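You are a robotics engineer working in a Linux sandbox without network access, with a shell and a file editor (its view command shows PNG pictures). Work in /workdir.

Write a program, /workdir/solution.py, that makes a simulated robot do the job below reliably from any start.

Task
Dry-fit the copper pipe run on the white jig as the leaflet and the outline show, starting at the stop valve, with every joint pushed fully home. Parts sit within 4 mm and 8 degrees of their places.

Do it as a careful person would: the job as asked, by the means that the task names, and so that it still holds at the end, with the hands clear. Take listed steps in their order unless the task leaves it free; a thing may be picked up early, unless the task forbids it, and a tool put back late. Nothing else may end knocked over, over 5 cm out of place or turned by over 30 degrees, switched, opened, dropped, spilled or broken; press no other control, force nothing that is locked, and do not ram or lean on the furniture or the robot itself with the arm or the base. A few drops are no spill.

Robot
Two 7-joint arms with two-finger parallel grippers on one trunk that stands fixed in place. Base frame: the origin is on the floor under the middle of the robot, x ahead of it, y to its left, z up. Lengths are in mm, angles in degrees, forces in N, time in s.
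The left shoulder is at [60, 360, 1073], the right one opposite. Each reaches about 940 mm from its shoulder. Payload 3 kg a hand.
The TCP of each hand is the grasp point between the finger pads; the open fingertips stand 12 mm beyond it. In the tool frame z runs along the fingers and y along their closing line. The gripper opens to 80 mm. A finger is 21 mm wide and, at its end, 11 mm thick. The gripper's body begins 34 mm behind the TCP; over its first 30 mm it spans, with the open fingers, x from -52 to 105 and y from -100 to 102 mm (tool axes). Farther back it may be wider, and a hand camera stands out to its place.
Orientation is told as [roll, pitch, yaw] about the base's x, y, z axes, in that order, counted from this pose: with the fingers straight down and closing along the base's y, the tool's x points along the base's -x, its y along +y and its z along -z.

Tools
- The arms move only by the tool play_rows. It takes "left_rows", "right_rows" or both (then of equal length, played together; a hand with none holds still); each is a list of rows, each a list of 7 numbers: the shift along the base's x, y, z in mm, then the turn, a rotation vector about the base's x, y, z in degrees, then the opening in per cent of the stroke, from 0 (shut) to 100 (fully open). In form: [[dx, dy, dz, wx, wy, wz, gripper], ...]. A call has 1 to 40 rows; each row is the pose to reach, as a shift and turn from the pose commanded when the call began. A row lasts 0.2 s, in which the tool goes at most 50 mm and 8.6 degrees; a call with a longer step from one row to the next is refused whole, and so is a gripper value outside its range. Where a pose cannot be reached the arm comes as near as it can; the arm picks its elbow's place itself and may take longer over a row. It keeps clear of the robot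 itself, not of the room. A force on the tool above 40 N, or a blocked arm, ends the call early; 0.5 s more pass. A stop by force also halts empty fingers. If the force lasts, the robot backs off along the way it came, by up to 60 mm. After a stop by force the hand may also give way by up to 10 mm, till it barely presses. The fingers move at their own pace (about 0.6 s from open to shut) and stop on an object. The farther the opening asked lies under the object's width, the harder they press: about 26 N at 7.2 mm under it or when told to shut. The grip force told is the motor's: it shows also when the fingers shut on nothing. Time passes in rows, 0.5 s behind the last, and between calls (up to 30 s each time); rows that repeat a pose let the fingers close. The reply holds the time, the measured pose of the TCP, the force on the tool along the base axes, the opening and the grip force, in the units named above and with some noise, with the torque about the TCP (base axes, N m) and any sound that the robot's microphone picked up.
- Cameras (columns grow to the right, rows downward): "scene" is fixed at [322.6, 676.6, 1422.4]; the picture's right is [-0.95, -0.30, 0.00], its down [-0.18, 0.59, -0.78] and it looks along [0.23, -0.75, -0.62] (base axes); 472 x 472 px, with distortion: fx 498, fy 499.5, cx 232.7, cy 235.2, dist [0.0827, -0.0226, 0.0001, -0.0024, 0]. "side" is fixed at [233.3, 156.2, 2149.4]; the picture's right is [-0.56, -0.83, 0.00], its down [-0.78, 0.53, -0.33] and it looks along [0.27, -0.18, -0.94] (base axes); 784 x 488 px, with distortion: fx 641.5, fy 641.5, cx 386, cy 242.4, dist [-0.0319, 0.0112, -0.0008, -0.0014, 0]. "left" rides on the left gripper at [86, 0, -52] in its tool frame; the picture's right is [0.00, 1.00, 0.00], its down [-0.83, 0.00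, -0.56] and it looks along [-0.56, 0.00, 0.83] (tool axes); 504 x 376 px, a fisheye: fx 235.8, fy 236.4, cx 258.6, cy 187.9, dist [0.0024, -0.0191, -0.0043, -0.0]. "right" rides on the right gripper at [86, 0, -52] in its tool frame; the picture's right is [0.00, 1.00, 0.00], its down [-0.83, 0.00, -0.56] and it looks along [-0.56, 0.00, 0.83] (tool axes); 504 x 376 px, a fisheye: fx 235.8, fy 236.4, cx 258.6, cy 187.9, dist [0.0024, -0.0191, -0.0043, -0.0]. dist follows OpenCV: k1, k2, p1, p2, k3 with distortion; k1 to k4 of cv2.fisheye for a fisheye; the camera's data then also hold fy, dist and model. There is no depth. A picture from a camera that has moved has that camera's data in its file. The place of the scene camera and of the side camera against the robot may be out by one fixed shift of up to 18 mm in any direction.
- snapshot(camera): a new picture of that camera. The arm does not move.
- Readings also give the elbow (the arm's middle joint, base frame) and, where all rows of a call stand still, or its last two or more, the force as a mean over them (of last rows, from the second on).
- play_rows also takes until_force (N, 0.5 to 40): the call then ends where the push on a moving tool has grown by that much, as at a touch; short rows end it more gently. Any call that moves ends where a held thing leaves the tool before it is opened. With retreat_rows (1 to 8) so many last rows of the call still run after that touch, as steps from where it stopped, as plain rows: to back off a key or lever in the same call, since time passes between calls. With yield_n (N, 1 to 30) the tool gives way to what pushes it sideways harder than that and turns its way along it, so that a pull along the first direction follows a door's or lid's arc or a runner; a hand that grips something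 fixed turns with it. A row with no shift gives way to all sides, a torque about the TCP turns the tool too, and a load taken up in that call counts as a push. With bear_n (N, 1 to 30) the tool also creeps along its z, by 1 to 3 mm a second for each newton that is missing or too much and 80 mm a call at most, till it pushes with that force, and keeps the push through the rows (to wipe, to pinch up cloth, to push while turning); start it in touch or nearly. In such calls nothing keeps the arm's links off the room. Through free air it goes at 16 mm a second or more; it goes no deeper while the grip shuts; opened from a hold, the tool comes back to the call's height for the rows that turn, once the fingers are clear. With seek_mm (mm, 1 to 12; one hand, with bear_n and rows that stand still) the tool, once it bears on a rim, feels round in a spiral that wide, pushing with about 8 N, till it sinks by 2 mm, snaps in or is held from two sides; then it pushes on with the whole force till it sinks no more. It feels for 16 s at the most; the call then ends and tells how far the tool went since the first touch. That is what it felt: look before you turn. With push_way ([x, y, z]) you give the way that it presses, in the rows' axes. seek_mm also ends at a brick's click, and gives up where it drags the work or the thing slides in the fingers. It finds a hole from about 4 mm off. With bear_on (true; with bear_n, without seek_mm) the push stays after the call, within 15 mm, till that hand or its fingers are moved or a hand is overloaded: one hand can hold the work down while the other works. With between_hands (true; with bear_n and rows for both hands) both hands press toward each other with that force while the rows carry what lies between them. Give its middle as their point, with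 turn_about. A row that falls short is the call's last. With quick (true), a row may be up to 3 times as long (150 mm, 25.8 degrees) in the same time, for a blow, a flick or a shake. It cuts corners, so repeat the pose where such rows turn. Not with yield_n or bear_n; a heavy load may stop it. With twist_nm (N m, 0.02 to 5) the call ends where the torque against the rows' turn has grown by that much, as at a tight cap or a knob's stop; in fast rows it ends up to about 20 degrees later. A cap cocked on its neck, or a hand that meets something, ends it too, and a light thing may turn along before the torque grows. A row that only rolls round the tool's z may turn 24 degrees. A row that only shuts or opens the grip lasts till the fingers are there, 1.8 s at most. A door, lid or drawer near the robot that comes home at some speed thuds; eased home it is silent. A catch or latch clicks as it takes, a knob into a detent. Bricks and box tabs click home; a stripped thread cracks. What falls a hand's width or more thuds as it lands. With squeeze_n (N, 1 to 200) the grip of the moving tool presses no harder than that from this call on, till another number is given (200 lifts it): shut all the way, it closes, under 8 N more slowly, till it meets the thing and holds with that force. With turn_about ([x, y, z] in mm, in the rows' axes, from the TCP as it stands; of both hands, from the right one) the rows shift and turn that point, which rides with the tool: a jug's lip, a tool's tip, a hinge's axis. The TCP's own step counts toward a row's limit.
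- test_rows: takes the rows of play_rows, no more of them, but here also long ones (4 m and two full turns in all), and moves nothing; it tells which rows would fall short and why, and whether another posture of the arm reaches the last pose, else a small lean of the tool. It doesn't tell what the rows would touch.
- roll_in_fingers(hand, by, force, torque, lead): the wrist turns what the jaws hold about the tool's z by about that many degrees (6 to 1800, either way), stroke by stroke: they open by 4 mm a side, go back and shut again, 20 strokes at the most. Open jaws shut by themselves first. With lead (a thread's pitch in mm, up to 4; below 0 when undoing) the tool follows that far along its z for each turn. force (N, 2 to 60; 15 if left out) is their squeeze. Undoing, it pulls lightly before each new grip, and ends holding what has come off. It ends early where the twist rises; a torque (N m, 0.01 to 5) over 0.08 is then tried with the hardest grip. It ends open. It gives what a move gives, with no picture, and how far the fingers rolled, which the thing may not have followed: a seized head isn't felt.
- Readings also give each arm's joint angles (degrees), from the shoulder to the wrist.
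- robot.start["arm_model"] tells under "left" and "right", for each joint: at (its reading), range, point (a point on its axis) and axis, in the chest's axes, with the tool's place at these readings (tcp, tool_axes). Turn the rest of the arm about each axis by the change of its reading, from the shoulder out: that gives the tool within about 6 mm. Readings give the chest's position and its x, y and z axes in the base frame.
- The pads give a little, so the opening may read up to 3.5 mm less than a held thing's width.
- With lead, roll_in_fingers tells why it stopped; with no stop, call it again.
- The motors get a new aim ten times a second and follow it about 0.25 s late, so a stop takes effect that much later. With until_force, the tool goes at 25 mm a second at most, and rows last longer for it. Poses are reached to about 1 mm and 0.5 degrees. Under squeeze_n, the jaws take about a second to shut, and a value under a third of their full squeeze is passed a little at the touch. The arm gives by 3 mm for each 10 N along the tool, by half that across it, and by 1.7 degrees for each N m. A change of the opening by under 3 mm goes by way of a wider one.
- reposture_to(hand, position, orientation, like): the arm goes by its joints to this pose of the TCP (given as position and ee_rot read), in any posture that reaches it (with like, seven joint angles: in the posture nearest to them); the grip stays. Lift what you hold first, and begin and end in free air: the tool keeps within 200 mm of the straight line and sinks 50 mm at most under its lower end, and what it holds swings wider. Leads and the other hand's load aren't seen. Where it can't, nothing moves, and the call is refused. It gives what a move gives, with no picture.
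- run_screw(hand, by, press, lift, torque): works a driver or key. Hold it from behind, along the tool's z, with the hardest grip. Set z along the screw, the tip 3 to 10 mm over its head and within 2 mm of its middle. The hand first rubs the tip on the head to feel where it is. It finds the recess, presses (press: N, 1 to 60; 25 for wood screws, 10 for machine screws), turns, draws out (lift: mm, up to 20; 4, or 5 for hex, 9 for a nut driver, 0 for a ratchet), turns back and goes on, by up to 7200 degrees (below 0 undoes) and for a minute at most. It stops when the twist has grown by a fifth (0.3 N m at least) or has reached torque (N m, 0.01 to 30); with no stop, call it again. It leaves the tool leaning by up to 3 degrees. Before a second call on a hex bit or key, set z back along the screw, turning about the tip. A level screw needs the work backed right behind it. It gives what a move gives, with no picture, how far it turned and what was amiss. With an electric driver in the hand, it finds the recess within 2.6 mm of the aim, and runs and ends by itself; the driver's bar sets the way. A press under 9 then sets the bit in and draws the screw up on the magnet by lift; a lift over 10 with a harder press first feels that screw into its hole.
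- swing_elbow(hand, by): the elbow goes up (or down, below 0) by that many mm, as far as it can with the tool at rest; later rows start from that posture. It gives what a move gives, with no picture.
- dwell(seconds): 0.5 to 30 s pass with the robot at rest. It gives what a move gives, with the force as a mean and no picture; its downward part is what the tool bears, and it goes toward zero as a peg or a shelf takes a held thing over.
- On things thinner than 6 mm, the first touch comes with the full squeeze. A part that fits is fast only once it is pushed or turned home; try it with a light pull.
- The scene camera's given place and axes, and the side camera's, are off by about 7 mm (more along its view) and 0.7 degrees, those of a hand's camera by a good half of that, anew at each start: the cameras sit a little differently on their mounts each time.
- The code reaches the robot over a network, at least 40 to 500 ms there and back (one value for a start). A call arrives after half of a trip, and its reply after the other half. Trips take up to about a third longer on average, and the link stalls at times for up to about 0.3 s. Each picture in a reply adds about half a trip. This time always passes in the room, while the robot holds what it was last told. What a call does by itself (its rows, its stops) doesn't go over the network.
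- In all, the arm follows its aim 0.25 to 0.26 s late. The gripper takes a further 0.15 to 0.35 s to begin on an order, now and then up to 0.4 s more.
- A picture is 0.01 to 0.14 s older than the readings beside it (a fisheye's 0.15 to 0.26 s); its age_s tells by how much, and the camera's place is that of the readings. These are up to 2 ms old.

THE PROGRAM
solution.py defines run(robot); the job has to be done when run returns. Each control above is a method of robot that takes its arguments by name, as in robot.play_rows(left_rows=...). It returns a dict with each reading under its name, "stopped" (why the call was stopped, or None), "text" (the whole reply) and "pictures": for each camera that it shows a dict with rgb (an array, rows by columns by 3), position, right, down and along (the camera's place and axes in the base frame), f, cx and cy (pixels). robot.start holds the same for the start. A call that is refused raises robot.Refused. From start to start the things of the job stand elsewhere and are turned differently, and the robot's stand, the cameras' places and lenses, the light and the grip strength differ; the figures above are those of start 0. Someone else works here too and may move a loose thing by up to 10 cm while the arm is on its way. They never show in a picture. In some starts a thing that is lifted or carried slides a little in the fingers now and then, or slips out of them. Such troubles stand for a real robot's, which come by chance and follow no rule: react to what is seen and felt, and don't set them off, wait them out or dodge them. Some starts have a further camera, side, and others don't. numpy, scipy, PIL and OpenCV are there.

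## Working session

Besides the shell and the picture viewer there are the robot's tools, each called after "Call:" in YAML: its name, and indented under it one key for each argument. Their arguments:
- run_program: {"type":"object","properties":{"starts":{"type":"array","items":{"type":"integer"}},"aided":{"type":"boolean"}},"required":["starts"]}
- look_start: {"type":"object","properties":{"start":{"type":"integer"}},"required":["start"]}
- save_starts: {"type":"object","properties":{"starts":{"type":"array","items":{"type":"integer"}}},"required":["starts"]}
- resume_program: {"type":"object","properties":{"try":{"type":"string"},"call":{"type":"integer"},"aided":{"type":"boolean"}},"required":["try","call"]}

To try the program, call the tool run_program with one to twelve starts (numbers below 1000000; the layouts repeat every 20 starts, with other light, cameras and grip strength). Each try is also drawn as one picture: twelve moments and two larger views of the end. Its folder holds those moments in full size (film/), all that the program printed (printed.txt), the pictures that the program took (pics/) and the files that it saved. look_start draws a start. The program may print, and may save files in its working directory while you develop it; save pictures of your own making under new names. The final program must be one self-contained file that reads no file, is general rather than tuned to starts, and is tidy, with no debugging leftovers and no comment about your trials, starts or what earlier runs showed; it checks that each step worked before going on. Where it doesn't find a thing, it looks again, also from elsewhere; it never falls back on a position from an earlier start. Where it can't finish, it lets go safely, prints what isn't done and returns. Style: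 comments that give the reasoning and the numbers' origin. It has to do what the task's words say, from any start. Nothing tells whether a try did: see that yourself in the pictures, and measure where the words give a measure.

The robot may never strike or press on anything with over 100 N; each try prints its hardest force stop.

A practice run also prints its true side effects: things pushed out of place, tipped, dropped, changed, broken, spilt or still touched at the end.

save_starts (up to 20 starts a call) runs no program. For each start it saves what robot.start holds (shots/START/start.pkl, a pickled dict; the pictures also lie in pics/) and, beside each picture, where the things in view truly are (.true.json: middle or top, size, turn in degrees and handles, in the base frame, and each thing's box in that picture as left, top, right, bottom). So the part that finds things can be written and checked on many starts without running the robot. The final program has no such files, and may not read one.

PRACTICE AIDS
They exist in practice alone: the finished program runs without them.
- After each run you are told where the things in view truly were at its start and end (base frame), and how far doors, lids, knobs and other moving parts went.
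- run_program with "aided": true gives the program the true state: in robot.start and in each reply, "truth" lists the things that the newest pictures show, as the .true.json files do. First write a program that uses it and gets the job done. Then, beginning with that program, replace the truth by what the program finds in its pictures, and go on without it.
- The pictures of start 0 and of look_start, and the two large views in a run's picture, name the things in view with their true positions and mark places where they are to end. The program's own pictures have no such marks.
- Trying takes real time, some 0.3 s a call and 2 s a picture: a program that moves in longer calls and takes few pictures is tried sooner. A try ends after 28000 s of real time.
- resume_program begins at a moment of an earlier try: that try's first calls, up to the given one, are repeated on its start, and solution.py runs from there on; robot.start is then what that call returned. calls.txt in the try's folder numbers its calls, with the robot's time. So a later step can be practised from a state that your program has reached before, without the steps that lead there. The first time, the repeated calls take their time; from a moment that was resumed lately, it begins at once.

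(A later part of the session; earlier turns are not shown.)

```bash
cd /workdir && cat src/c_see.py
```

```text
# ------------------------------------------------------------------ pictures

class View:
    """One picture with its camera. mount corrects the place that the camera reports.

    hand holds the pieces of the hand that are in sight, board the kit board's corners.
    """

    def __init__(self, data, mount=np.eye(4), white=(1, 1, 1), hand=(), board=()):
        u, _, vt = np.linalg.svd(np.array([data["right"], data["down"], data["along"]]).T)
        self.reported = pose(data["position"])
        self.reported[:3, :3] = u @ vt
        self.place = self.reported @ mount
        self.data, self.hand, self.board = data, list(hand), list(board)
        self.rgb = (data["rgb"] / np.asarray(white)).astype(np.float32)
        self.maps = {}

    def project(self, points, place=None):
        q = carry(inv(self.place if place is None else place), points)
        x, y, z = q[..., 0], q[..., 1], q[..., 2]
        k = self.data["dist"]
        if self.data["model"] == "fisheye":
            r = np.hypot(x, y) + 1e-9
            t = np.arctan2(r * 1.0042, z)   # calibration finds the lenses 0.42 % longer than told
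            s = t * np.polyval([*k[::-1], 1], np.minimum(t * t, 1.7)) / r
            x, y = x * s, y * s
        else:
            a, b = x / np.maximum(z, 1), y / np.maximum(z, 1)
            r2 = np.minimum(a * a + b * b, 1)
            s = np.polyval([k[4], k[1], k[0], 1], r2)
            x = a * s + 2 * k[2] * a * b + k[3] * (r2 + 2 * a * a)
            y = b * s + 2 * k[3] * a * b + k[2] * (r2 + 2 * b * b)
        return np.stack([self.data["f"] * x + self.data["cx"],
                         self.data["fy"] * y + self.data["cy"]], -1)

    def within(self, uv, margin=5):
        """Which pixels lie in the picture, and in the 245 px circle of a fisheye."""
        rows, cols = self.rgb.shape[:2]
        ok = ((uv > margin) & (uv < (cols - margin, rows - margin))).all(-1)
        if self.data["model"] == "fisheye":
            ok &= norm(uv - (self.data["cx"], self.data["cy"]), axis=-1) < 245 - margin
        return ok

    def covered(self, pieces):
        """The pixels that those convex pieces cover."""
        mask = np.zeros(self.rgb.shape[:2], np.uint8)
        for piece in pieces:
            # a fisheye bends straight edges, so the piece is drawn through points along them
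            local = carry(inv(self.place), piece)
            if local[:, 2].max() > 20:
                rim = piece[cv2.convexHull(np.float32(local[:, :2] / np.maximum(local[:, 2:], 1)),
                                           returnPoints=False)[:, 0]]
                rim = np.linspace(rim, np.roll(rim, -1, 0), 9, axis=1).reshape(-1, 3)
                cv2.fillPoly(mask, [np.int32(self.project(rim))], 1)
        return mask > 0

    def plan(self, image, frame, half, step=1, hidden=()):
        """The image laid on the xy plane of frame (x down the rows), and what of it is seen."""
        x, y = (np.arange(-h, h + 1, step) for h in np.broadcast_to(half, 2))
        grid = carry(frame, np.stack(np.meshgrid(x, y, 0, indexing="ij"), -1)[:, :, 0])
        uv = self.project(grid).astype(np.float32)
        free = self.within(np.moveaxis(np.indices(self.rgb.shape[:2])[::-1], 0, -1))
        free = cv2.erode(np.uint8(free & ~self.covered([*self.hand, *hidden])), np.ones((5, 5)))
        return (cv2.remap(image, uv, None, cv2.INTER_LINEAR),
                cv2.remap(free, uv, None, cv2.INTER_NEAREST) > 0)

    def share(self, colour):
        """Per pixel, from 0 to 1, how much it looks like that material.

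        Log colour ratios don't change with shade. With the jig as white, the hue below is
        about 0.35 on copper, 0.08 on the wood and 0 on the jig; brass is yellower than wood.
        Nearly black pixels (saddles, finger pads) have no hue to speak of, and wood looks
        yellow where its red is clipped.
        """
        if colour not in self.maps:
            r, g, b = np.log(cv2.GaussianBlur(self.rgb, (0, 0), .6) + 6).transpose(2, 0, 1)
            red, yellow = r - g, g - b
            hue = red - .45 * yellow

            def ramp(value, none, full):
                return np.clip((value - none) / (full - none), 0, 1)

            clipped = ramp(np.float32(self.data["rgb"][..., 0]), 240, 250)

            def copper():   # over the wood, which is yellower, its white gleam counts too
                plain = ramp(hue, .12, .24) * ramp(hue, 1.1, .8) * ramp(r, 3.6, 4)
                near = cv2.dilate(np.uint8(plain > .8), np.ones((15, 15)))
                near &= self.covered(self.board) & ~self.covered(self.hand)
                return np.minimum(plain + near * ramp(yellow, .22, .14) * ramp(g, 4.7, 5), 1)

            self.maps[colour] = {
                "copper": copper,
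                "red": lambda: (ramp(red - 1.5 * yellow, .1, .3) * ramp(red, .2, .3)
                                * ramp(r, 3.2, 3.6)),
                "brass": lambda: (ramp(yellow - 1.15 * red, .08, .22) * ramp(red, -.08, 0)
                                  * ramp(r, 3.3, 3.8) * (1 - clipped)),
                "warm": lambda: ramp(red + .5 * yellow, .12, .26),
                "wood": lambda: np.maximum(ramp(red, .1, .2), clipped) * ramp(yellow, .14, .26),
                "felt": lambda: ramp(red, -.08, -.2),
                "paper": lambda: ramp(np.hypot(red, yellow), .22, .12) * ramp(g, 4.1, 4.4),
            }[colour]()
        return self.maps[colour]


def sample(image, uv):
    return cv2.remap(image, uv.astype(np.float32), None, cv2.INTER_CUBIC,
                     borderMode=cv2.BORDER_REPLICATE)


def peak(curves, index):
    """Fractional position of the top of each row near index, by a parabola."""
    index = np.clip(index, 1, curves.shape[1] - 2)
    a, b, c = (curves[np.arange(len(index)), index + k] for k in (-1, 0, 1))
    return index + np.clip(.5 * (c - a) / np.maximum(2 * b - a - c, 1e-6), -1, 1)


def outline(view, pieces, others):
    """Points on the visible silhouette of convex pieces, with their normals in the picture.

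    Hulls are taken in a pinhole view aimed at the pieces. Stretches that overlap one of
    the others are left out: they are hidden, or stand against a misleading ground.
    """
    eye = view.place[:3, 3]
    ahead = np.vstack(pieces).mean(0) - eye
    distance, ahead = norm(ahead), unit(ahead)
    across = unit(np.cross(view.place[:3, 1], ahead))
    axes = np.array([across, np.cross(ahead, across), ahead]).T

    def flatten(points):    # in mm at the distance of the pieces
        q = (points - eye) @ axes
        return q[:, :2] / np.maximum(q[:, 2:], 5) * distance

    def hull(piece):
        flat = flatten(piece)
        order = cv2.convexHull(flat.astype(np.float32), returnPoints=False)[:, 0]
        edges = np.roll(flat[order], -1, 0) - flat[order]
        return piece[order], flat[order], unit(edges[:, ::-1] * (1, -1)), norm(edges, axis=1)

    def outside(flat, corners, normals):
        return (flat @ normals.T - (corners * normals).sum(1)).max(1)

    hulls = [hull(p) for p in pieces]
    points, outward = [], []
    for corners, _, normals, lengths in hulls:
        ends = np.cumsum(lengths)
        at = np.arange(.5, ends[-1], 1.3)
        edge = np.searchsorted(ends, at)
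        back = ((ends[edge] - at) / lengths[edge])[:, None]
        points.append(corners[edge] * back + np.roll(corners, -1, 0)[edge] * (1 - back))
        outward.append(normals[edge] @ axes[:, :2].T)
    points, outward = np.vstack(points), np.vstack(outward)
    keep = np.ones(len(points), bool)
    beside = flatten(points + .7 * outward)
    for _, corners, normals, _ in hulls:
        keep &= outside(beside, corners, normals) > .3
    depth = (points - eye) @ ahead
    for piece, is_hand in [(p, False) for p in others] + [(p, True) for p in view.hand]:
        along = (piece - eye) @ ahead
        if along.max() > 10:
            apart = outside(beside, *hull(piece)[1:3])
            keep &= (apart > .5) | (depth < along.min()) if is_hand else apart > 1.5
    points, outward = points[keep], outward[keep]
    uv = view.project(points)
    along = unit(view.project(points + .2 * np.cross(outward, unit(points - eye))) - uv)
    normals = along[:, ::-1] * (1, -1)
    normals *= np.sign(((view.project(points + .2 * outward) - uv) * normals).sum(1))[:, None]
    seen = view.within(uv)
    return points[seen], uv[seen], normals[seen]


def find_edges(view, colour, uv, normals, reach, scale):
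    """Along each normal, within reach px: where the material ends, and how clearly.

    The colour says which edge is the part's, the brightness step says just where it is.
    Metal mirrors its surroundings near the edge, so the colour is read up to 3 mm inside
    (scale is in px per mm). A warm edge is preferred: the jig's printed line is not.
    """
    deep = int(np.clip(6 * scale, 8, 24))
    s = np.arange(-2 * reach - deep - 2, 2 * reach + 7) / 2
    line = uv[:, None] + normals[:, None] * s[:, None]
    side = normals[:, None, ::-1] * (.8, -.8)
    share, warm, rgb = (sum(sample(image, line + k * side) for k in (-1, 0, 1)) / 3
                        for image in (view.share(colour), view.share("warm"), np.sqrt(view.rgb)))

    def at(values, k):      # k half pixels outward of each place that the edge may have
        return values[:, deep + 2 + k:len(s) - 6 + k]

    inside = np.max([at(share, -k) + at(share, -k - 2) for k in range(2, deep + 1, 3)], 0) / 2
    inside *= .5 + .5 * np.min([at(warm, -k) for k in (2, 4, 6)], 0)
    drop = inside - np.mean([at(share, k) for k in range(2, 7)], 0)
    merit = np.maximum(drop, 0) * (norm(at(rgb, 1) - at(rgb, -1), axis=2) + .3)
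    best = merit.argmax(1)
    return s[deep + 2] + .5 * peak(merit, best), np.clip(drop[np.arange(len(uv)), best], 0, 1)


def fit(kind, start, views, others, pivot, spread, reach=6):
    """Fit a part's silhouette to the views. Returns its pose and a quality from 0 to 1.

    The part may move from start about the frame pivot, by about spread (3 shifts, 3 turns).
    A seventh unknown widens the silhouette, because blur shifts every edge the same way.
    reach is how far, in mm, the first search for edges goes.
    """
    spread = np.r_[spread, .5] + 1e-4
    x = np.zeros(7)

    def placed(x):
        return pivot @ pose(x[:3], x[3:6]) @ inv(pivot) @ start

    for mm in (reach, reach * .7, reach * .4, 1.5, 1, 1):
        T, found = placed(x), []
        for view in views:
            points, uv, normals = outline(view, [carry(T, p) for p in kind.pieces], others)
            if len(points):
                scale = view.data["f"] / norm(T[:3, 3] - view.place[:3, 3])
                px = np.ceil(max(2, mm * scale))
                offset, clear = find_edges(view, kind.colour, uv, normals, px, scale)
                found.append((view, carry(inv(T), points), uv + normals * offset[:, None],
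                              normals, clear, np.full(len(uv), px)))
        if sum(len(f[1]) for f in found) < 15:
            return start, 0
        clear, px = (np.concatenate([f[k] for f in found]) for k in (4, 5))

        def misfit(x):
            return x[6] + np.concatenate([((view.project(carry(placed(x), points)) - edge) * n).sum(1)
                                          for view, points, edge, n, *_ in found])

        r = misfit(x)
        J = np.array([(misfit(x + d) - r) / .01 for d in .01 * np.eye(7)]).T
        step = np.zeros(7)
        for _ in range(5):
            # Cauchy weights; an edge point counts as good to 1 px, since neighbours err alike
            w = clear / (1 + ((r + J @ step) / (px * .3)) ** 2) / (px / 2)
            step = -np.linalg.solve(J.T @ (J * w[:, None]) + np.diag(spread ** -2),
                                    J.T @ (w * r) + x / spread ** 2)
        x += step
    return placed(x), np.mean(np.minimum(clear / .35, 1) * (abs(r + J @ step) < 1.2))


def lying(kind, doubt):
    """The spread of a fit for a part on the ground. Elbows and stop ends tip over their beads."""
    tip = 12 if kind in (ELBOW, STOP_END) else 2 * doubt
    return 10, 10, doubt, 0 if kind.is_round else tip, tip, 20


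def candidates(view, kind, frame, half, hidden, count):
    """The best places (x, y, yaw in frame) for a part lying level, by its shape from above."""
    step = 1.5
    share, seen = view.plan(view.share(kind.colour), frame, half, step, hidden)
    share = cv2.morphologyEx(share * seen, cv2.MORPH_CLOSE, np.ones((7, 7)))    # over highlights
    size = int((norm(kind.cloud, axis=1).max() + 10) / step)
    yaws = range(0, 180 if kind.is_round else 360, 6 if kind.is_pipe else 15)
    scores = []
    for yaw in yaws:
        shape = np.zeros((2 * size + 1,) * 2, np.float32)
        for piece in turned(kind.pieces, yaw):
            cv2.fillConvexPoly(shape, cv2.convexHull(np.int32(piece[:, 1::-1] / step + size + .5)), 1)
        ring = cv2.dilate(shape, np.ones((11, 11))) - cv2.dilate(shape, np.ones((5, 5)))
        scores.append(cv2.filter2D(share, -1, shape / shape.sum() - ring / ring.sum(),
                                   borderType=cv2.BORDER_CONSTANT))
    best, which, found = np.max(scores, 0), np.argmax(scores, 0), []
    while len(found) < count and best.max() > .45:
        row, col = np.unravel_index(best.argmax(), best.shape)
        found.append((*(np.array([row, col]) * step - half), yaws[which[row, col]]))
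        cv2.circle(best, (int(col), int(row)), int(max(25, kind.nose * .7) / step), 0, -1)
    return found


def filling(view, kind, T):
    """The share of the part's picture that has its colour; highlights count half."""
    uv = view.project(carry(T, kind.cloud))
    uv = uv[view.within(uv)]
    return sample(view.share(kind.colour), uv[None]).mean() if len(uv) else 0


def mouth_darkness(views, kind, T):
    """How much darker the +x end of a round part looks than its -x end: a mouth is a hole."""
    shade = []
    for sign in (1, -1):
        view = max(views, key=lambda v: sign * unit(v.place[:3, 3] - T[:3, 3]) @ T[:3, 0])
        disc = carry(T, lathe([(sign * kind.nose, r) for r in (2, 5, 8)], 12))
        body = carry(T, kind.cloud)
        end, whole = (np.median(sample(view.rgb[..., 0], view.project(p)[None])) for p in (disc, body))
        shade.append(np.log((end + 5) / (whole + 5)))
    return shade[1] - shade[0]
```

```bash
cd /workdir && cat src/d_jig.py src/e_arm.py
```

```text
# ------------------------------------------------------------------ the jig and the cameras

# Corners of the printed outline, in the jig frame.
OUTLINE = np.array([
    (11.8, 85), (11.8, 34), (15.8, 34), (15.8, -34), (11.8, -34), (11.8, -89), (15.8, -89),
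    (15.8, -106.8), (34, -106.8), (34, -110.8), (69, -110.8), (69, -106.8), (86.8, -106.8),
    (86.8, -89), (90.8, -89), (90.8, -14), (86.8, -14), (86.8, 12.7), (118.4, 12.7), (118.4, -14),
    (114.4, -14), (114.4, -89), (118.4, -89), (118.4, -138.4), (69, -138.4), (69, -134.4),
    (34, -134.4), (34, -138.4), (15.8, -138.4), (15.8, -157), (11.8, -157), (11.8, -192),
    (15.8, -192), (15.8, -241), (-34, -241), (-34, -237), (-69, -237), (-69, -241), (-116.3, -241),
    (-116.3, -209.4), (-69, -209.4), (-69, -213.4), (-34, -213.4), (-34, -209.4), (-15.8, -209.4),
    (-15.8, -192), (-11.8, -192), (-11.8, -157), (-15.8, -157), (-15.8, -89), (-11.8, -89),
    (-11.8, -34), (-15.8, -34), (-15.8, -15.8), (-34, -15.8), (-34, -11.8), (-109, -11.8),
    (-109, -15.8), (-135.3, -15.8), (-135.3, 15.8), (-109, 15.8), (-109, 11.8), (-34, 11.8),
    (-34, 15.8), (-15.8, 15.8), (-15.8, 34), (-11.8, 34), (-11.8, 85)])


def outline_marks():
    """Points on the outline's straight stretches, clear of the saddles, and its direction there."""
    marks = [(*(a + unit(b - a) * s), 0, *unit(b - a), 0) for a, b in zip(OUTLINE, OUTLINE[1:])
             for s in np.arange(3, norm(b - a) - 2.9, 2.5)]
    marks = np.array([m for m in marks if min(np.hypot(m[0] - x, m[1] - y) for x, y, _ in SADDLES) > 22])
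    return marks[:, :3], marks[:, 3:]


def find_jig(view, height):
    """The jig's rough pose from the pattern of its seven black saddles, and the match's score."""
    step, half, middle = 2, 520, (620, 0, height + 4)   # all of the table that the arms reach
    grey, seen = view.plan(view.rgb.min(2), pose(middle), half, step)
    closed = cv2.morphologyEx(grey, cv2.MORPH_CLOSE, np.ones((13, 13)))
    dark = (closed - grey) / (closed + 20) * (seen & (closed > .6 * np.percentile(closed[seen], 90)))
    best, size = (0, None), 130
    for yaw in range(-20, 21, 2):
        pattern = np.zeros((2 * size + 1,) * 2, np.float32)
        for x, y, along in SADDLES:
            corners = carry(level(0, 0, 0, yaw) @ level(x, y, 0, along), box((-3, -15, 0), (3, 15, 0)))
            cv2.fillConvexPoly(pattern, cv2.convexHull(np.int32(corners[:, 1::-1] / step + size + .5)), 1)
        match = cv2.matchTemplate(np.float32(dark), cv2.GaussianBlur(pattern, (0, 0), 1),
                                  cv2.TM_CCOEFF_NORMED)
        _, score, _, (col, row) = cv2.minMaxLoc(match)
        if score > best[0]:
            x, y = (np.array([row, col]) + size) * step - half + middle[:2]
            best = score, level(x, y, height, yaw)
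    return best


def find_lines(view, place, marks, ways, reach):
    """Where a thin dark line on white crosses the normal at each mark, within reach px."""
    uv = view.project(marks, place)
    along = unit(view.project(marks + .5 * ways, place) - uv)
    normals = along[:, ::-1] * (1, -1)
    s = np.arange(-reach - 3, reach + 3.1, .25)
    line = uv[:, None] + normals[:, None] * s[:, None]
    grey = sum(sample(view.rgb.mean(2), line + k * along[:, None]) for k in (-1, 0, 1)) / 3
    left, middle, right = grey[:, :-24], grey[:, 12:-12], grey[:, 24:]
    low, high = np.minimum(left, right), np.maximum(left, right) + 1
    depth = (low - middle) / high
    best, rows = depth.argmax(1), np.arange(len(uv))
    ok = view.within(uv, 8) & ((depth > .08) & (low > .8 * high) & (low > 60))[rows, best]
    # the dip against the mean of both sides isn't pulled by a slope in the light
    dip = ((grey[:, 4:-20] + grey[:, 20:-4]) / 2 - middle) / high
    best = np.where(abs(np.arange(dip.shape[1]) - best[:, None]) <= 3, dip, -1).argmax(1)
    found = uv + normals * (s[12] + .25 * peak(dip, best))[:, None]
    return ok, found[ok], normals[ok]


def locate(view, jig):
    """The camera's pose in the jig frame by the outline alone, with its covariance.

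    None if the outline isn't seen well.
    """
    marks, ways = outline_marks()
    guess, x = inv(jig) @ view.place, np.zeros(6)
    spread = np.array([6, 6, 6, 1, 1, 1])
    for reach in (14, 10, 6, 4, 2, 1.5):
        ok, uv, normals = find_lines(view, guess @ pose(x[:3], x[3:]), marks, ways, reach)

        def misfit(x):
            return ((view.project(marks[ok], guess @ pose(x[:3], x[3:])) - uv) * normals).sum(1)

        solved = least_squares(lambda x: np.r_[misfit(x), .5 * x / spread], x, loss="cauchy",
                               f_scale=max(.3, reach / 5), max_nfev=10)
        x = solved.x
    # Lines of both directions must agree, or the fit has only slid along one of them.
    if min(abs(ways[ok][abs(misfit(x)) < .6]).sum(0)[:2]) > 40:
        return guess @ pose(x[:3], x[3:]), .5 ** 2 * inv(solved.jac.T @ solved.jac)


def calibrate(jig, shots):
    """The jig's pose and both cameras' mounts that best explain all the shots.

    A shot is the camera's number, its reported pose and what locate found. Reported poses
    scatter by about 0.15 mm and 0.05 degrees, the mounts by 4 mm and 0.5 degrees.
    """
    spread = np.r_[30, 30, 30, 5, np.tile([4, 4, 4, .5, .5, .5], 2)]
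    scatter = np.diag(np.repeat([.15, .05], 3) ** 2)
    weights = [inv(np.linalg.cholesky(doubt + scatter)) for *_, doubt in shots]

    def unpack(x):
        return jig @ level(*x[:4]), [pose(m[:3], m[3:]) for m in x[4:].reshape(2, 6)]

    def misfit(x):
        frame, mounts = unpack(x)
        errors = [inv(frame @ seen) @ reported @ mounts[k] for k, reported, seen, _ in shots]
        return np.concatenate([W @ np.r_[E[:3, 3], turn_between(np.eye(4), E)]
                               for W, E in zip(weights, errors)] + [x / spread])

    x = least_squares(misfit, np.zeros(16)).x
    return unpack(least_squares(misfit, x, loss="soft_l1", f_scale=2).x)


# ------------------------------------------------------------------ the table

def straight_edge(where, position):
    """Offset and slope of the line through most of the points (where, position)."""
    slopes = np.arange(-.15, .151, .005)
    rest = position - slopes[:, None] * where
    middles = np.median(rest, 1)
    best = np.minimum(abs(rest - middles[:, None]), 6).sum(1).argmin()
    return middles[best], slopes[best]


def table_map(view, table, materials, height=0):
    """Where the view shows those materials, at that height over the table's frame.

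    Returns the mask, and the x of its rows and the y of its columns in that frame.
    """
    x, y = np.arange(-300, 401, 2), np.arange(-850, 151, 2)
    share, seen = view.plan(np.max([view.share(m) for m in materials], 0),
                            table @ pose((50, -350, height)), (350, 500), 2)
    return cv2.morphologyEx(np.uint8(seen & (share > .5)), cv2.MORPH_OPEN, np.ones((3, 3))), x, y


def find_board(view, table):
    """The kit board's pose and size, and the wall behind it as a point and a normal."""
    felt, x, y = table_map(view, table, ["felt"])
    if felt.sum() < 1000:
        raise Trouble("the table isn't in sight")
    rows, cols = np.nonzero(felt)
    wood = table_map(view, table, ["wood", "copper"], TABLE_TO_KIT)[0]
    wood[:rows.min()] = wood[:, :cols.min()] = 0    # the floor and the wall are brownish too
    wood = cv2.morphologyEx(wood, cv2.MORPH_OPEN, np.ones((9, 9)))
    blob = max(cv2.findContours(wood, cv2.RETR_EXTERNAL, cv2.CHAIN_APPROX_NONE)[0],
               key=cv2.contourArea, default=None)
    if blob is None or cv2.contourArea(blob) < 100 * 100:
        raise Trouble("the kit board isn't in sight")
    rim = np.float32(np.c_[x[blob[:, 0, 1]], y[blob[:, 0, 0]]])
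    centre, size, angle = cv2.minAreaRect(rim)
    # The felt ends at the wall, but the board may hide that end: only rows that get as far count.
    rows = np.flatnonzero(felt.any(1))
    ends = y[felt[rows].argmax(1)]
    far = ends < rim[:, 1].min() + 12
    offset, slope = straight_edge(x[rows[far]], ends[far]) if far.sum() > 15 else (rim[:, 1].min(), 0)
    wall = carry(table, (0, offset, 0)), table[:3, :3] @ unit(np.array([-slope, 1, 0]))
    return table @ level(*centre, TABLE_TO_KIT, angle), np.array(size), wall


def find_leaflet(view, table):
    """The face of the leaflet beyond the jig, as a list of one point and normal, or of none."""
    paper, x, y = table_map(view, table, ["paper"])
    felt = table_map(view, table, ["felt"])[0]
    paper[x < PLATE[1][0] + 20] = 0
    foot = paper.argmax(0)
    # its foot stands on the felt, which a pale wall or a finger in the picture doesn't
    cols = np.flatnonzero((foot > 0) & (felt[foot - 5, np.arange(len(y))] > 0))
    if len(cols) < 40:
        return []
    offset, slope = straight_edge(y[cols], x[foot[cols]])
    # it stands as a tent 193 mm deep and 265 mm high, so it leans back by 20 degrees
    return [(carry(table, (offset, 0, 0)), table[:3, :3] @ unit(np.array([-1, slope, .36])))]


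# ------------------------------------------------------------------ the arms

def hand_boxes(gap):
    """The hand as boxes (low corner, high corner) in the tool frame, fingers gap apart.

    The sizes are the data sheet's, split up by the hand's shape: the body is only 62 mm
    thick, the camera stands out on a stalk, and a finger thickens toward its root.
    """
    g = gap / 2
    finger = [((-10.5, g, -6), (10.5, g + 12, 12)), ((-10.5, g, -18), (10.5, g + 20, -6)),
              ((-11, g, -34), (11, g + 27, -18))]
    other = [((a[0], -b[1], a[2]), (b[0], -a[1], b[2])) for a, b in finger]
    return np.array(finger + other + [((-31, -102, -110), (31, 102, -34)),
                                      ((-55, -45, -200), (55, 45, -48)),
                                      ((30, -25, -100), (106, 25, -45))], float)


CAMERA = pose((86, 0, -52))     # a hand camera's place in the tool frame
LOOKS_ALONG = np.array([-.56, 0, .83])


class Arm:
    """One arm with its gripper and camera."""

    def __init__(self, robot, side):
        self.robot, self.side = robot, side
        self.chest = pose(robot.start["chest position"])
        self.chest[:3, :3] = np.transpose(robot.start["chest axes"])
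        self.model = {key: np.array(value) for key, value in robot.start["arm_model"][side].items()}
        self.shoulder = carry(self.chest, self.model["point"][0])
        self.outward = np.sign(self.shoulder[1])
        self.mount, self.white = np.eye(4), np.ones(3)
        self.read(robot.start)
        self.aim, self.opening = self.tool, min(self.width, 80)

    def read(self, reply):
        roll, pitch, yaw = reply[self.side + "_ee_rot"]
        self.tool = tool_pose(reply[self.side + "_position"], yaw, pitch, roll)
        self.width = reply[self.side + "_width"]
        self.joints = np.array(reply[self.side + "_joint angles"])
        self.force = np.array(reply.get(self.side + "_mean force", reply[self.side + "_force"]))
        self.stopped = reply["stopped"]

    def chain(self, joints):
        """At those joint angles: the tool's pose, its motion for a degree of each, the elbow."""
        model, T, axes, points = self.model, self.chest, [], []
        for point, axis, turn in zip(model["point"], unit(model["axis"]), joints - model["at"]):
            axes.append(T[:3, :3] @ axis)
            points.append(carry(T, point))
            T = T @ pose(point, axis * turn) @ pose(-point)
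        T = T @ pose(model["tcp"])
        T[:3, :3] = T[:3, :3] @ model["tool_axes"].T
        return T, np.c_[np.radians(np.cross(axes, T[:3, 3] - points)), axes].T, points[3]

    def follow(self, joints, T):
        """The joints at the nearby pose T. The robot gets there by turning them least."""
        for _ in range(3):
            S, motion, _ = self.chain(joints)
            error = np.r_[(T - S)[:3, 3], turn_between(S, T)]
            joints = joints + motion.T @ np.linalg.solve(motion @ motion.T + .002 * np.eye(6), error)
        return joints

    def slouch(self, joints):
        """How far a posture is from a good one.

        Good is the arm in one upright plane (third and fifth joint at 0) and no joint near its
        end. But the elbow's housing is 220 mm wide and a wall may stand close by the shoulder,
        so the elbow is to keep 45 mm inward of that.
        """
        low, high = self.model["range"].T
        cramped = np.maximum(12 - np.minimum(joints - low, high - joints), 0)
        out = max(0, self.outward * (self.chain(joints)[2] - self.shoulder)[1] + 45)
        return norm([joints[2] / 12, joints[4] / 20, out / 8, *cramped / 2])

    def wrist(self, T):
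        """The wrist's centre and the hand's turn against the arm, in a good posture.

        By the arm model the centre lies 207 mm behind the TCP and 88 mm toward the forearm,
        and the last joint has the middle of its range at 45 degrees of turn inward.
        """
        back = T[:3, 3] - 207 * T[:3, 2]
        out = back - self.shoulder - 200 * UP
        out = unit(out - T[:3, 2] * (out @ T[:3, 2]))
        turn = np.degrees(np.arctan2(-out @ T[:3, 1], -out @ T[:3, 0]))
        return back - 88 * out, wrap(turn + 45 * self.outward)

    def strain(self, T, slack=0):
        """0 for an easy pose, growing toward the limits, None beyond them.

        Upper arm and forearm are 327 and 393 mm long; the last joint turns 164 degrees. With
        the hand in line with the forearm, the wrist has to flail for small turns.
        """
        centre, turn = self.wrist(T)
        reach = centre - self.shoulder
        stretch = norm(reach)
        if not 230 < stretch < 706 + 4 * slack or abs(turn) > 145 + 4 * slack:
            return None
        # the forearm's axis points 12 degrees below the line from elbow to wrist
        forearm = np.degrees(np.arccos(-reach[2] / stretch)
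                             - np.arccos((393 ** 2 - 327 ** 2 + stretch ** 2) / (786 * stretch))) - 12
        bend = forearm - np.degrees(np.arctan2(T[:2, 2] @ unit(reach[:2]), -T[2, 2]))
        return max(0, stretch - 670) / 20 + max(0, abs(turn) - 100) / 60 + max(0, 18 - bend) / 8

    def play(self, path, still=2, **options):
        """Run through the poses of path, one a row. Returns whether a touch ended it."""
        rows = [[*(T[:3, 3] - self.aim[:3, 3]), *turn_between(self.aim, T), self.opening / .8]
                for T in [*path] + [path[-1]] * still]
        try:
            self.read(self.robot.play_rows(**{self.side + "_rows": np.array(rows).tolist()}, **options))
        except self.robot.Refused as refusal:
            raise Trouble(f"a move was refused: {refusal}")
        if self.stopped and "until_force" in options and "on the tool changed" in self.stopped:
            # the robot's own aim now lies on the rows' line, as far along as the tool got
            way = unit(path[-1][:3, 3] - self.aim[:3, 3])
            self.aim = shifted(self.aim, way * ((self.tool - self.aim)[:3, 3] @ way))
            return True
        self.aim = path[-1]
        self.check_arrival()
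        return False

    def check_arrival(self):
        if (self.stopped or norm((self.tool - self.aim)[:3, 3]) > 12
                or norm(turn_between(self.tool, self.aim)) > 5):
            self.aim = self.tool
            raise Trouble(f"the {self.side} arm didn't get there: {self.stopped or 'out of reach'}")

    def line(self, T, pace, spin=0):
        """Rows straight to T at pace mm each; spin is a turn about z that they must include."""
        start = self.aim
        shift = T[:3, 3] - start[:3, 3]
        rest = turn_between(start, level(0, 0, 0, -spin) @ T)
        count = int(max(norm(shift) / pace, (abs(spin) + norm(rest)) / 7)) + 1
        path = []
        for t in np.arange(1, count + 1) / count:
            path.append(level(0, 0, 0, spin * t) @ pose(turn=rest * t) @ start)
            path[-1][:3, 3] = start[:3, 3] + shift * t
        return path

    def move(self, T, pace=35, **options):
        """Straight to T, in calls of under 40 rows. Returns whether a touch ended it."""
        path = self.line(T, pace)
        return any(self.play(part, **options) for part in np.array_split(path, len(path) // 36 + 1))

    def sweep(self, T, spin=0):
        """A long move through free air. It halts to right the elbow before that drifts far."""
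        path = self.line(T, 35, spin)
        while path:
            joints, count, least = self.joints, 0, self.slouch(self.joints)
            while count < min(len(path), 36) and (now := self.slouch(joints)) < max(least + 1, 4):
                joints, count, least = self.follow(joints, path[count]), count + 1, min(least, now)
            self.play(path[:count])
            path = path[count:]
            self.right_elbow()

    def right_elbow(self):
        """With the tool at rest, swing the elbow to where the arm slouches least."""
        here, options = self.chain(self.joints)[0], [(self.slouch(self.joints) - .6, [])]
        for sense in (1, -1):
            trail, way = [self.joints], None
            for _ in range(21):
                free = np.linalg.svd(self.chain(trail[-1])[1])[2][-1]    # it doesn't move the tool
                way = sense * free if way is None else np.sign(free @ way) * free
                trail = [*trail, self.follow(trail[-1] + 4 * way, here)]
                options.append((self.slouch(trail[-1]) + .02 * len(trail), trail[1:]))
        angles = Rotation.from_matrix((self.aim @ DOWNWARD)[:3, :3]).as_euler("xyz", degrees=True)
        # The joints go evenly to their aim. Over 7 of those steps the tool strays by under 5 mm.
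        for like in cheapest(options)[1][::-7][::-1]:
            try:
                self.read(self.robot.reposture_to(hand=self.side, position=self.aim[:3, 3].tolist(),
                                                  orientation=angles.tolist(), like=like.tolist()))
            except self.robot.Refused:
                return
            self.check_arrival()

    def settle(self, T, point=(0, 0, 0), within=.35, tries=4):
        """Go to T and take out what the joints' friction leaves, as seen at point (tool frame)."""
        self.move(T, pace=20)
        for _ in range(tries):
            turn = turn_between(self.tool, T)
            if norm(carry(T, point) - carry(self.tool, point)) < within and norm(turn) < .5:
                break
            aim = pose(turn=.7 * turn) @ self.aim
            aim[:3, 3] = self.aim[:3, 3] + .7 * (T[:3, 3] - self.tool[:3, 3])
            self.play([aim])

    def feel(self, shift, force, pace=1):
        """Move by shift till the push grows by force. Returns whether it did.

        A stop takes 0.25 s, so at 1 mm a row the push passes the limit by about 4 N.
        """
        return self.move(shifted(self.aim, shift), pace, still=1, until_force=force)

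    def open_to(self, gap):
        if abs(gap - self.opening) > .1:
            self.opening = gap
            self.play([self.aim], still=3)

    def hand(self):
        """The fingers and the body as they stand, for leaving them out of a picture."""
        boxes = hand_boxes(self.width)[:7]
        boxes[6, 1, 2] -= 5     # the body's edge is rounded, so the camera sees a little farther
        return [carry(self.tool, box(*b)) for b in boxes]

    def look(self, board=()):
        # a fisheye's picture is a quarter of a second old, so the arm must have come to rest
        self.read(self.robot.dwell(seconds=.5))
        shots = []
        # The exposure flickers from picture to picture, and clipped red spoils the hues.
        while len(shots) < 3 and all(clipped > .015 for clipped, _ in shots):
            data = self.robot.snapshot(camera=self.side)["pictures"][self.side]
            shots.append((np.mean((data["rgb"][..., 0] > 252) & (data["rgb"][..., 2] < 170)), data))
        return View(cheapest(shots)[1], self.mount, self.white, self.hand(), board)

    def shut(self):
        """Slowly first, as fingers at full speed would kick loose parts out of their joints."""
        self.opening = 0
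        self.play([self.aim], still=7, squeeze_n=7)
        self.play([self.aim], still=2, squeeze_n=200)

    def relax(self, way):
        """Stop pushing that way, without moving."""
        self.play([shifted(self.aim, way * ((self.tool - self.aim)[:3, 3] @ way))])

    def release(self, gap):
        """Open to that gap, and draw the fingers out along themselves; wider if they catch."""
        out = self.aim @ pose((0, 0, -32))
        for extra in (0, 4, 8):
            self.open_to(min(gap + extra, 80))
            if not self.move(out, 3, still=0, until_force=10):
                return
            self.move(self.aim @ pose((0, 0, 2)), still=0)
        raise Trouble("the fingers are caught")
```

```bash
cd /workdir && cat src/f_site.py src/g_plan.py src/z_dbg.py
```

```text
# ------------------------------------------------------------------ what is where

class Part:
    def __init__(self, kind, T):
        self.kind, self.T = kind, T
        self.relays = 0         # how often it was laid down for a new grip

    def pieces(self):
        return [carry(self.T, p) for p in self.kind.pieces]

    def middle(self):
        return carry(self.T, self.kind.middle)

    def points(self, scale=1):
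        """Some points on it, spread out from its middle by that factor."""
        return self.middle() + scale * (carry(self.T, self.kind.cloud[::5]) - self.middle())


def grid(low, high, step=3):
    axes = [np.linspace(a, b, int((b - a) / step) + 2) for a, b in zip(low, high)]
    return np.stack(np.meshgrid(*axes), -1).reshape(-1, 3)


class Site:
    """The work place as last seen: jig, kit board, wall, leaflet and parts."""

    def __init__(self, jig):
        self.jig = jig
        self.boards = [(jig, *PLATE)]   # frame on its top, low and high corner
        self.walls = []                 # a point and the normal toward the free side
        self.loose, self.placed = [], {}
        self.misses = []                # tool poses where a grasp or a move failed, each with a radius
        self.ghosts = []                # parts that a closer look didn't bear out
        self.valve = [carry(jig, piece) for piece in VALVE]
        self.valve_socket = carry(jig @ level(0, 0, AXIS, 90), lathe([(88, AXIS), (120, AXIS)]))
        saddle = np.vstack([grid((-3, 12, 0), (3, 16, 15)), grid((-3, -16, 0), (3, -12, 15))])
        self.fixed = np.vstack([carry(jig @ level(x, y, 0, a), saddle) for x, y, a in SADDLES]
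                               + [carry(jig, grid(p[0], p[-1], 7)) for p in VALVE])

    def kit(self):
        """The kit board's corners, if it is known, a little wider for parts on its edge."""
        return [carry(frame, box((*(low - 10), 0), (*(high + 10), 0))) for frame, low, high in self.boards[1:]]

    def add_rails(self, part):
        """A round part comes between two rails, 32 mm long and 6 mm high, which stay behind.

        They sit up to 7 mm off the part's middle; a pipe's toward the middle of the board.
        One mm more in height covers the calibration's error.
        """
        frame = level(*part.T[:2, 3], self.ground(part.T[:3, 3]), heading(part.T[:3, 0]))
        inward = np.sign(carry(inv(frame), self.boards[-1][0][:3, 3])[0])
        ends = sorted((23 * inward, -(11 if part.kind.is_pipe else 23) * inward))
        rails = [grid((ends[0], y, 7), (ends[1], y + 5, 7)) for y in (12, -17)]
        self.fixed = np.vstack([self.fixed, carry(frame, np.vstack(rails))])

    def ground(self, points):
        height = np.full(np.shape(points)[:-1], self.jig[2, 3] - TABLE_TO_JIG)
        for frame, low, high in self.boards:
            xy = carry(inv(frame), points)[..., :2]
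            height[((xy > low) & (xy < high)).all(-1)] = frame[2, 3]
        return height

    def lay(self, kind, xy, yaw):
        """The pose of a part that lies at xy."""
        return level(*xy, self.ground(np.r_[xy, 0]) + kind.rest, yaw) @ pose(turn=(0, kind.dip, 0))

    def drawn(self, number):
        """The place of a step's part on the outline."""
        step = STEPS[number]
        return self.jig @ level(step.x, step.y, AXIS, step.yaw)

    def way(self, number):
        """The direction in which a step's part is pushed home."""
        return (self.jig @ level(0, 0, 0, STEPS[number].push))[:3, 0]

    def astray(self, number, point):
        """How far a placed part has carried the point from where the outline has it."""
        if number not in self.placed:
            return np.zeros(3)      # the valve is fixed
        return (carry(self.placed[number].T @ inv(self.drawn(number)), point) - point) * (1, 1, 0)

    def goal(self, number):
        """Where a step's part is at home, in line with the part that it joins."""
        step, drawn = STEPS[number], self.drawn(number)
        mouth = drawn[:3, 3] + self.way(number) * (step.kind.nose - step.kind.depth)
        return shifted(drawn, self.astray(step.joins, mouth))

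    def others(self, part):
        """The pieces of all coloured things near the part."""
        near = [p for p in [*self.loose, *self.placed.values()]
                if p is not part and norm(p.middle() - part.middle()) < 190]
        return [piece for p in near for piece in p.pieces()] + [self.valve_socket]

    def obstacles(self, but=None):
        """Points on everything but one part, each with the room (4th column) to leave to it."""
        clouds = [(self.fixed, .8)] + [(carry(p.T, p.kind.cloud), room) for parts, room in
                                       ((self.placed.values(), 1), (self.loose, 2.5))
                                       for p in parts if p is not but]
        return np.vstack([np.c_[points, np.full(len(points), room)] for points, room in clouds])

    def clearance(self, T, gap, obstacles):
        """The least spare room round the hand at T; below 0 it would be too close."""
        boxes = hand_boxes(gap)
        corners = carry(T, boxes[:, CORNERS, range(3)].reshape(-1, 3))
        room = [(corners[:, 2] - self.ground(corners)).min() - 1.2]
        room += [((corners - point) @ normal).min() - 7 for point, normal in self.walls]
        if min(room) >= 0:
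            near = obstacles[(abs(obstacles[:, :2] - T[:2, 3]) < 130).all(1)]
            local = carry(inv(T), near[:, :3])[:, None]
            beyond = np.maximum(boxes[:, 0] - local, local - boxes[:, 1])
            room.append((norm(np.maximum(beyond, 0), axis=2).min(1) - near[:, 3]).min(initial=50))
        return min(room)

    def cost(self, arm, T, gaps, obstacles, slack=0):
        """How unwelcome it is for that arm to stand at T, with the fingers at each of the gaps.

        None if it can't. slack is how many mm of the margins may be used up.
        """
        strain = arm.strain(T, slack)
        # the wrist's housing and the forearm's end reach about 100 mm from the wrist's centre
        if strain is None or any((arm.wrist(T)[0] - p) @ n < 110 - 4 * slack for p, n in self.walls):
            return None
        room = np.inf
        for gap in gaps:
            room = min(room, self.clearance(T, min(gap, 80), obstacles) + slack)
            if room < 0:
                return None
        missed = sum(norm(T[:3, 3] - M[:3, 3]) < near and norm(turn_between(T, M)) < 15
                     for M, near in self.misses)
        return strain + .5 / (1 + room) + 2 * missed

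    def inland(self, point):
        """The nearest place where a hand may turn freely, clear of wall, leaflet and valve."""
        point = np.array(point)
        valve = carry(self.jig, (0, 125, 0)), -self.jig[:3, 1]
        for origin, normal in [valve, *self.walls]:
            away = unit(normal * (1, 1, 0))
            point += away * max(0, 135 - (point - origin) @ away)
        return point


CORNERS = np.array(list(itertools.product((0, 1), repeat=3)))


# ------------------------------------------------------------------ choosing a grasp

# tool is the tool's pose in the part's frame.
Grasp = namedtuple("Grasp", "tool width cost covers")
SPARE = 11      # the fingers open this much wider than the part to come and go
START_GAP = 2   # between the two ends, before a push


def grasps(kind, more=()):
    """Every grip of the part, from both sides, leaning in several ways.

    The pads are centred 3.4 mm beyond the TCP; shallower grips keep the tips off rails.
    """
    for grip in [*kind.grips, *more]:
        rolls = (0,) if kind.is_round else (0, 8, -8)
        for side, pitch, roll, rise in itertools.product((90, -90), (0, 10, -10, 20, -20, 28, -28),
                                                         rolls, (3.4, 5, 6.5, 8)):
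            tool = tool_pose((grip.x, grip.y, 0), grip.across + side, pitch, roll) @ pose((0, 0, -rise))
            # the camera sees what lies on its side of the fingers far better
            hidden = carry(inv(tool), kind.middle)[0] < -10
            yield Grasp(tool, grip.width, grip.cost + 1.5 * hidden + (rise - 3.4) / 3, grip.covers)


def likenesses(kind, T):
    """Poses that the part can't be told from T in: round ones may roll, pipes swap ends."""
    rolls = (0,) if not kind.is_round else (0, 8, -8) if kind is ADAPTOR else (0, 8, -8, 15, -15)
    return [T @ level(0, 0, 0, yaw) @ pose(turn=(roll, 0, 0))
            for yaw in ((0, 180) if kind.is_pipe else (0,)) for roll in rolls]


def lean(T):
    return np.degrees(np.arccos(min(1, -T[2, 2])))


def stance(site, arm, kind, T, grasp, obstacles, slack=0):
    """Cost and tool pose for taking or leaving a part at T with that grasp, or None."""
    gaps = grasp.width + SPARE, grasp.width
    tools = [S @ grasp.tool for S in likenesses(kind, T) if S[:3, 0] @ T[:3, 0] > 0]
    return cheapest((plus(site.cost(arm, tool, gaps, obstacles, slack), lean(tool) / 15), tool)
                    for tool in tools)


def approach(site, arm, number, held, width, obstacles, slack=0):
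    """Cost and tool pose at home for pushing a step's part all the way in, or None.

    held is the tool's pose in the part's frame.
    """
    kind, way, options = STEPS[number].kind, site.way(number), []
    for home in (S @ held for S in likenesses(kind, site.goal(number))):
        cost = 0
        for back, gaps in ((0, (width, width + 7)), (kind.depth + START_GAP + 1, [width]),
                           (kind.depth / 2, [width])):
            here = site.cost(arm, shifted(home, -way * back), gaps, obstacles, slack)
            if here is None:
                break
            cost = max(cost, here)
        else:
            options.append((cost + lean(home) / 10, home))
    return cheapest(options)



# ===== development hooks
import pickle, time, traceback, sys
LOG = []; _me = [None]; _truth = [[]]
def _fmt(T): return np.r_[T[:3, 3], Rotation.from_matrix(T[:3, :3]).as_euler('xyz', degrees=True)].round(1).tolist()
def _fmt_tool(T): return _fmt(T @ DOWNWARD)
def _s(a):
    if isinstance(a, np.ndarray): return str(_fmt(a) if a.shape == (4, 4) else a.round(1).tolist()).replace(',', '')
    return f'{a:.2f}' if isinstance(a, (float, np.floating)) else str(a)
def _true_of(kind, point):
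    key = kind.name.split()[0] if kind.is_pipe else kind.name.split()[-1]
    c = [t for t in _truth[0] if key in t['name'].split() and 'centre' in t]
    return min(c, key=lambda t: norm(np.array(t['centre']) - point), default=None)
_out = open('trace.txt', 'w')
def say(*a): print(*map(_s, a), file=_out, flush=True)
def note(*a):
    extra = []; me = _me[0]
    if a[0] == 'hold':
        T = me.arm.tool @ inv(me.grasp); t = _true_of(me.held.kind, carry(T, me.held.kind.middle)); extra = ['#', len(LOG) - 4]
        if t: extra += ['true', (np.array(t['centre']) - carry(T, me.held.kind.middle)) @ me.arm.tool[:3, :3], t['tilt']]
    if a[0] == 'seen':
        k = STEPS[a[1]].kind; m = carry(me.site.drawn(a[1]), k.middle); t = _true_of(k, m); extra = ['#', len(LOG) - 3]
        if t: extra += ['true', np.array(t['centre']) - m, t['yaw'] % 90]
    say('  ', *a, *extra)
_print = print
def print(*a, **k):
    _print(*a, **k)
    if 'file' not in k: say(f'{_now[0]:.0f}s PRINT', *a)
_now = [0, 0]; _last = ['']
_read = Arm.read
def _r(self, reply):
    _read(self, reply); _now[0] = reply['time']; _last[0] = reply['text']
    ex = [k for k in reply if 'lean' in k or 'sound' in k or 'heard' in k]
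    if ex: say('   !!', reply['time'], {k: reply[k] for k in ex})
    if DEBUG.get('calls'): say('      .', reply['time'], self.side[0], _fmt_tool(self.tool), self.width, reply[self.side + '_force'], (self.stopped or '')[:70], self.joints.round().astype(int).tolist(), np.round(reply[self.side + "_elbow"]))
Arm.read = _r
_vinit = View.__init__
VIEWS = []
def _vi(self, *a, **k):
    _vinit(self, *a, **k); self.id = len(VIEWS); VIEWS.append((a, k))
View.__init__ = _vi
_fit = fit
def fit(kind, start, views, others, pivot, spread, reach=6):
    T, q = _fit(kind, start, views, others, pivot, spread, reach)
    f = sys._getframe(1)
    while f.f_code.co_name.startswith('<'): f = f.f_back
    who = f.f_code.co_name
    if who != 'take_stock':
        LOG.append(dict(who=who, kind=kind.name, start=start, views=[v.id for v in views], others=[np.float32(o) for o in others], pivot=pivot, spread=spread, reach=reach, T=T, q=q, t=_now[0]))
        if who in ('pick',): say('   pick #', len(LOG) - 1, q, inv(pivot) @ T @ inv(start) @ pivot)
    return T, q
def _wrap(name, after):
    f = getattr(Fitter, name)
    def g(self, *a, **k):
        t = time.process_time(); r = f(self, *a, **k); s = after(self, r, *a)
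        say(f'{_now[0]:.0f}s {name} [{time.process_time() - t:.0f}]', *s)
        return r
    setattr(Fitter, name, g)
def _meas(s, r, p):
    t = _true_of(p.kind, p.middle())
    return (p.kind.name, p.T, LOG[-1]['q'], '#', len(LOG) - 1, *(['true', np.array(t['centre']) - p.middle(), t['yaw'], t['tilt']] if t else []))
_wrap('survey_jig', lambda s, r: (s.site.jig, *[x for a in s.arms for x in (a.mount, a.white.round(2).tolist())]))
_wrap('survey_table', lambda s, r: (*[x for p, n in s.site.walls for x in (carry(inv(s.site.jig), p), n.round(2).tolist())], inv(s.site.jig) @ s.site.boards[1][0], s.site.boards[1][2]))
_wrap('take_stock', lambda s, r, *a: [len(s.site.loose) + len(s.site.placed), 'v', len(VIEWS) - 1] + [f'{p.kind.name[:4]}({p.T[0,3]:.0f},{p.T[1,3]:.0f},{heading(p.T[:3,0]):.0f})' for p in s.site.loose])
_wrap('measure', _meas)
_wrap('plan', lambda s, r, p, n: (n, r[0].side, r[1].tool @ DOWNWARD, 'at', r[2] @ DOWNWARD, *(['relay', r[3] @ DOWNWARD] if r[3] is not None else [])))
_wrap('grip', lambda s, r, *a: [s.arm.width])
_wrap('insert', lambda s, r, n: [n])
_wrap('adjust', lambda s, r, *a: [*a, s.arm.side, s.arm.tool @ DOWNWARD])
_wrap('finish', lambda s, r: [])
_re = Arm.right_elbow
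def _re2(self):
    j = self.joints; _re(self)
    if self.joints is not j and DEBUG.get('elbow'): say('   elbow', self.side[0], j.round().astype(int), self.joints.round().astype(int))
Arm.right_elbow = _re2
_cal = calibrate
def calibrate(jig, shots):
    r = _cal(jig, shots); say('cal', jig, [s[0] for s in shots]); LOG.append(dict(who='cal', jig=jig, shots=shots, r=r)); return r
class _Robot:
    def __init__(self, robot): self.__dict__['r'] = robot
    def __getattr__(self, k): return getattr(self.r, k)
    def snapshot(self, **k):
        r = self.r.snapshot(**k); t = r.get('truth') or []
        _truth[0] = t if isinstance(t, list) else [x for v in t.values() for x in v]
        return r
def run(robot):
    try:
        _me[0] = Fitter(_Robot(robot)); _me[0].run()
    except Exception as e:
        print(repr(e), [(f.name, f.lineno) for f in traceback.extract_tb(e.__traceback__)][2:]); print(_last[0][:300])
    finally: pickle.dump((VIEWS, LOG), open('log.pkl', 'wb'))
```

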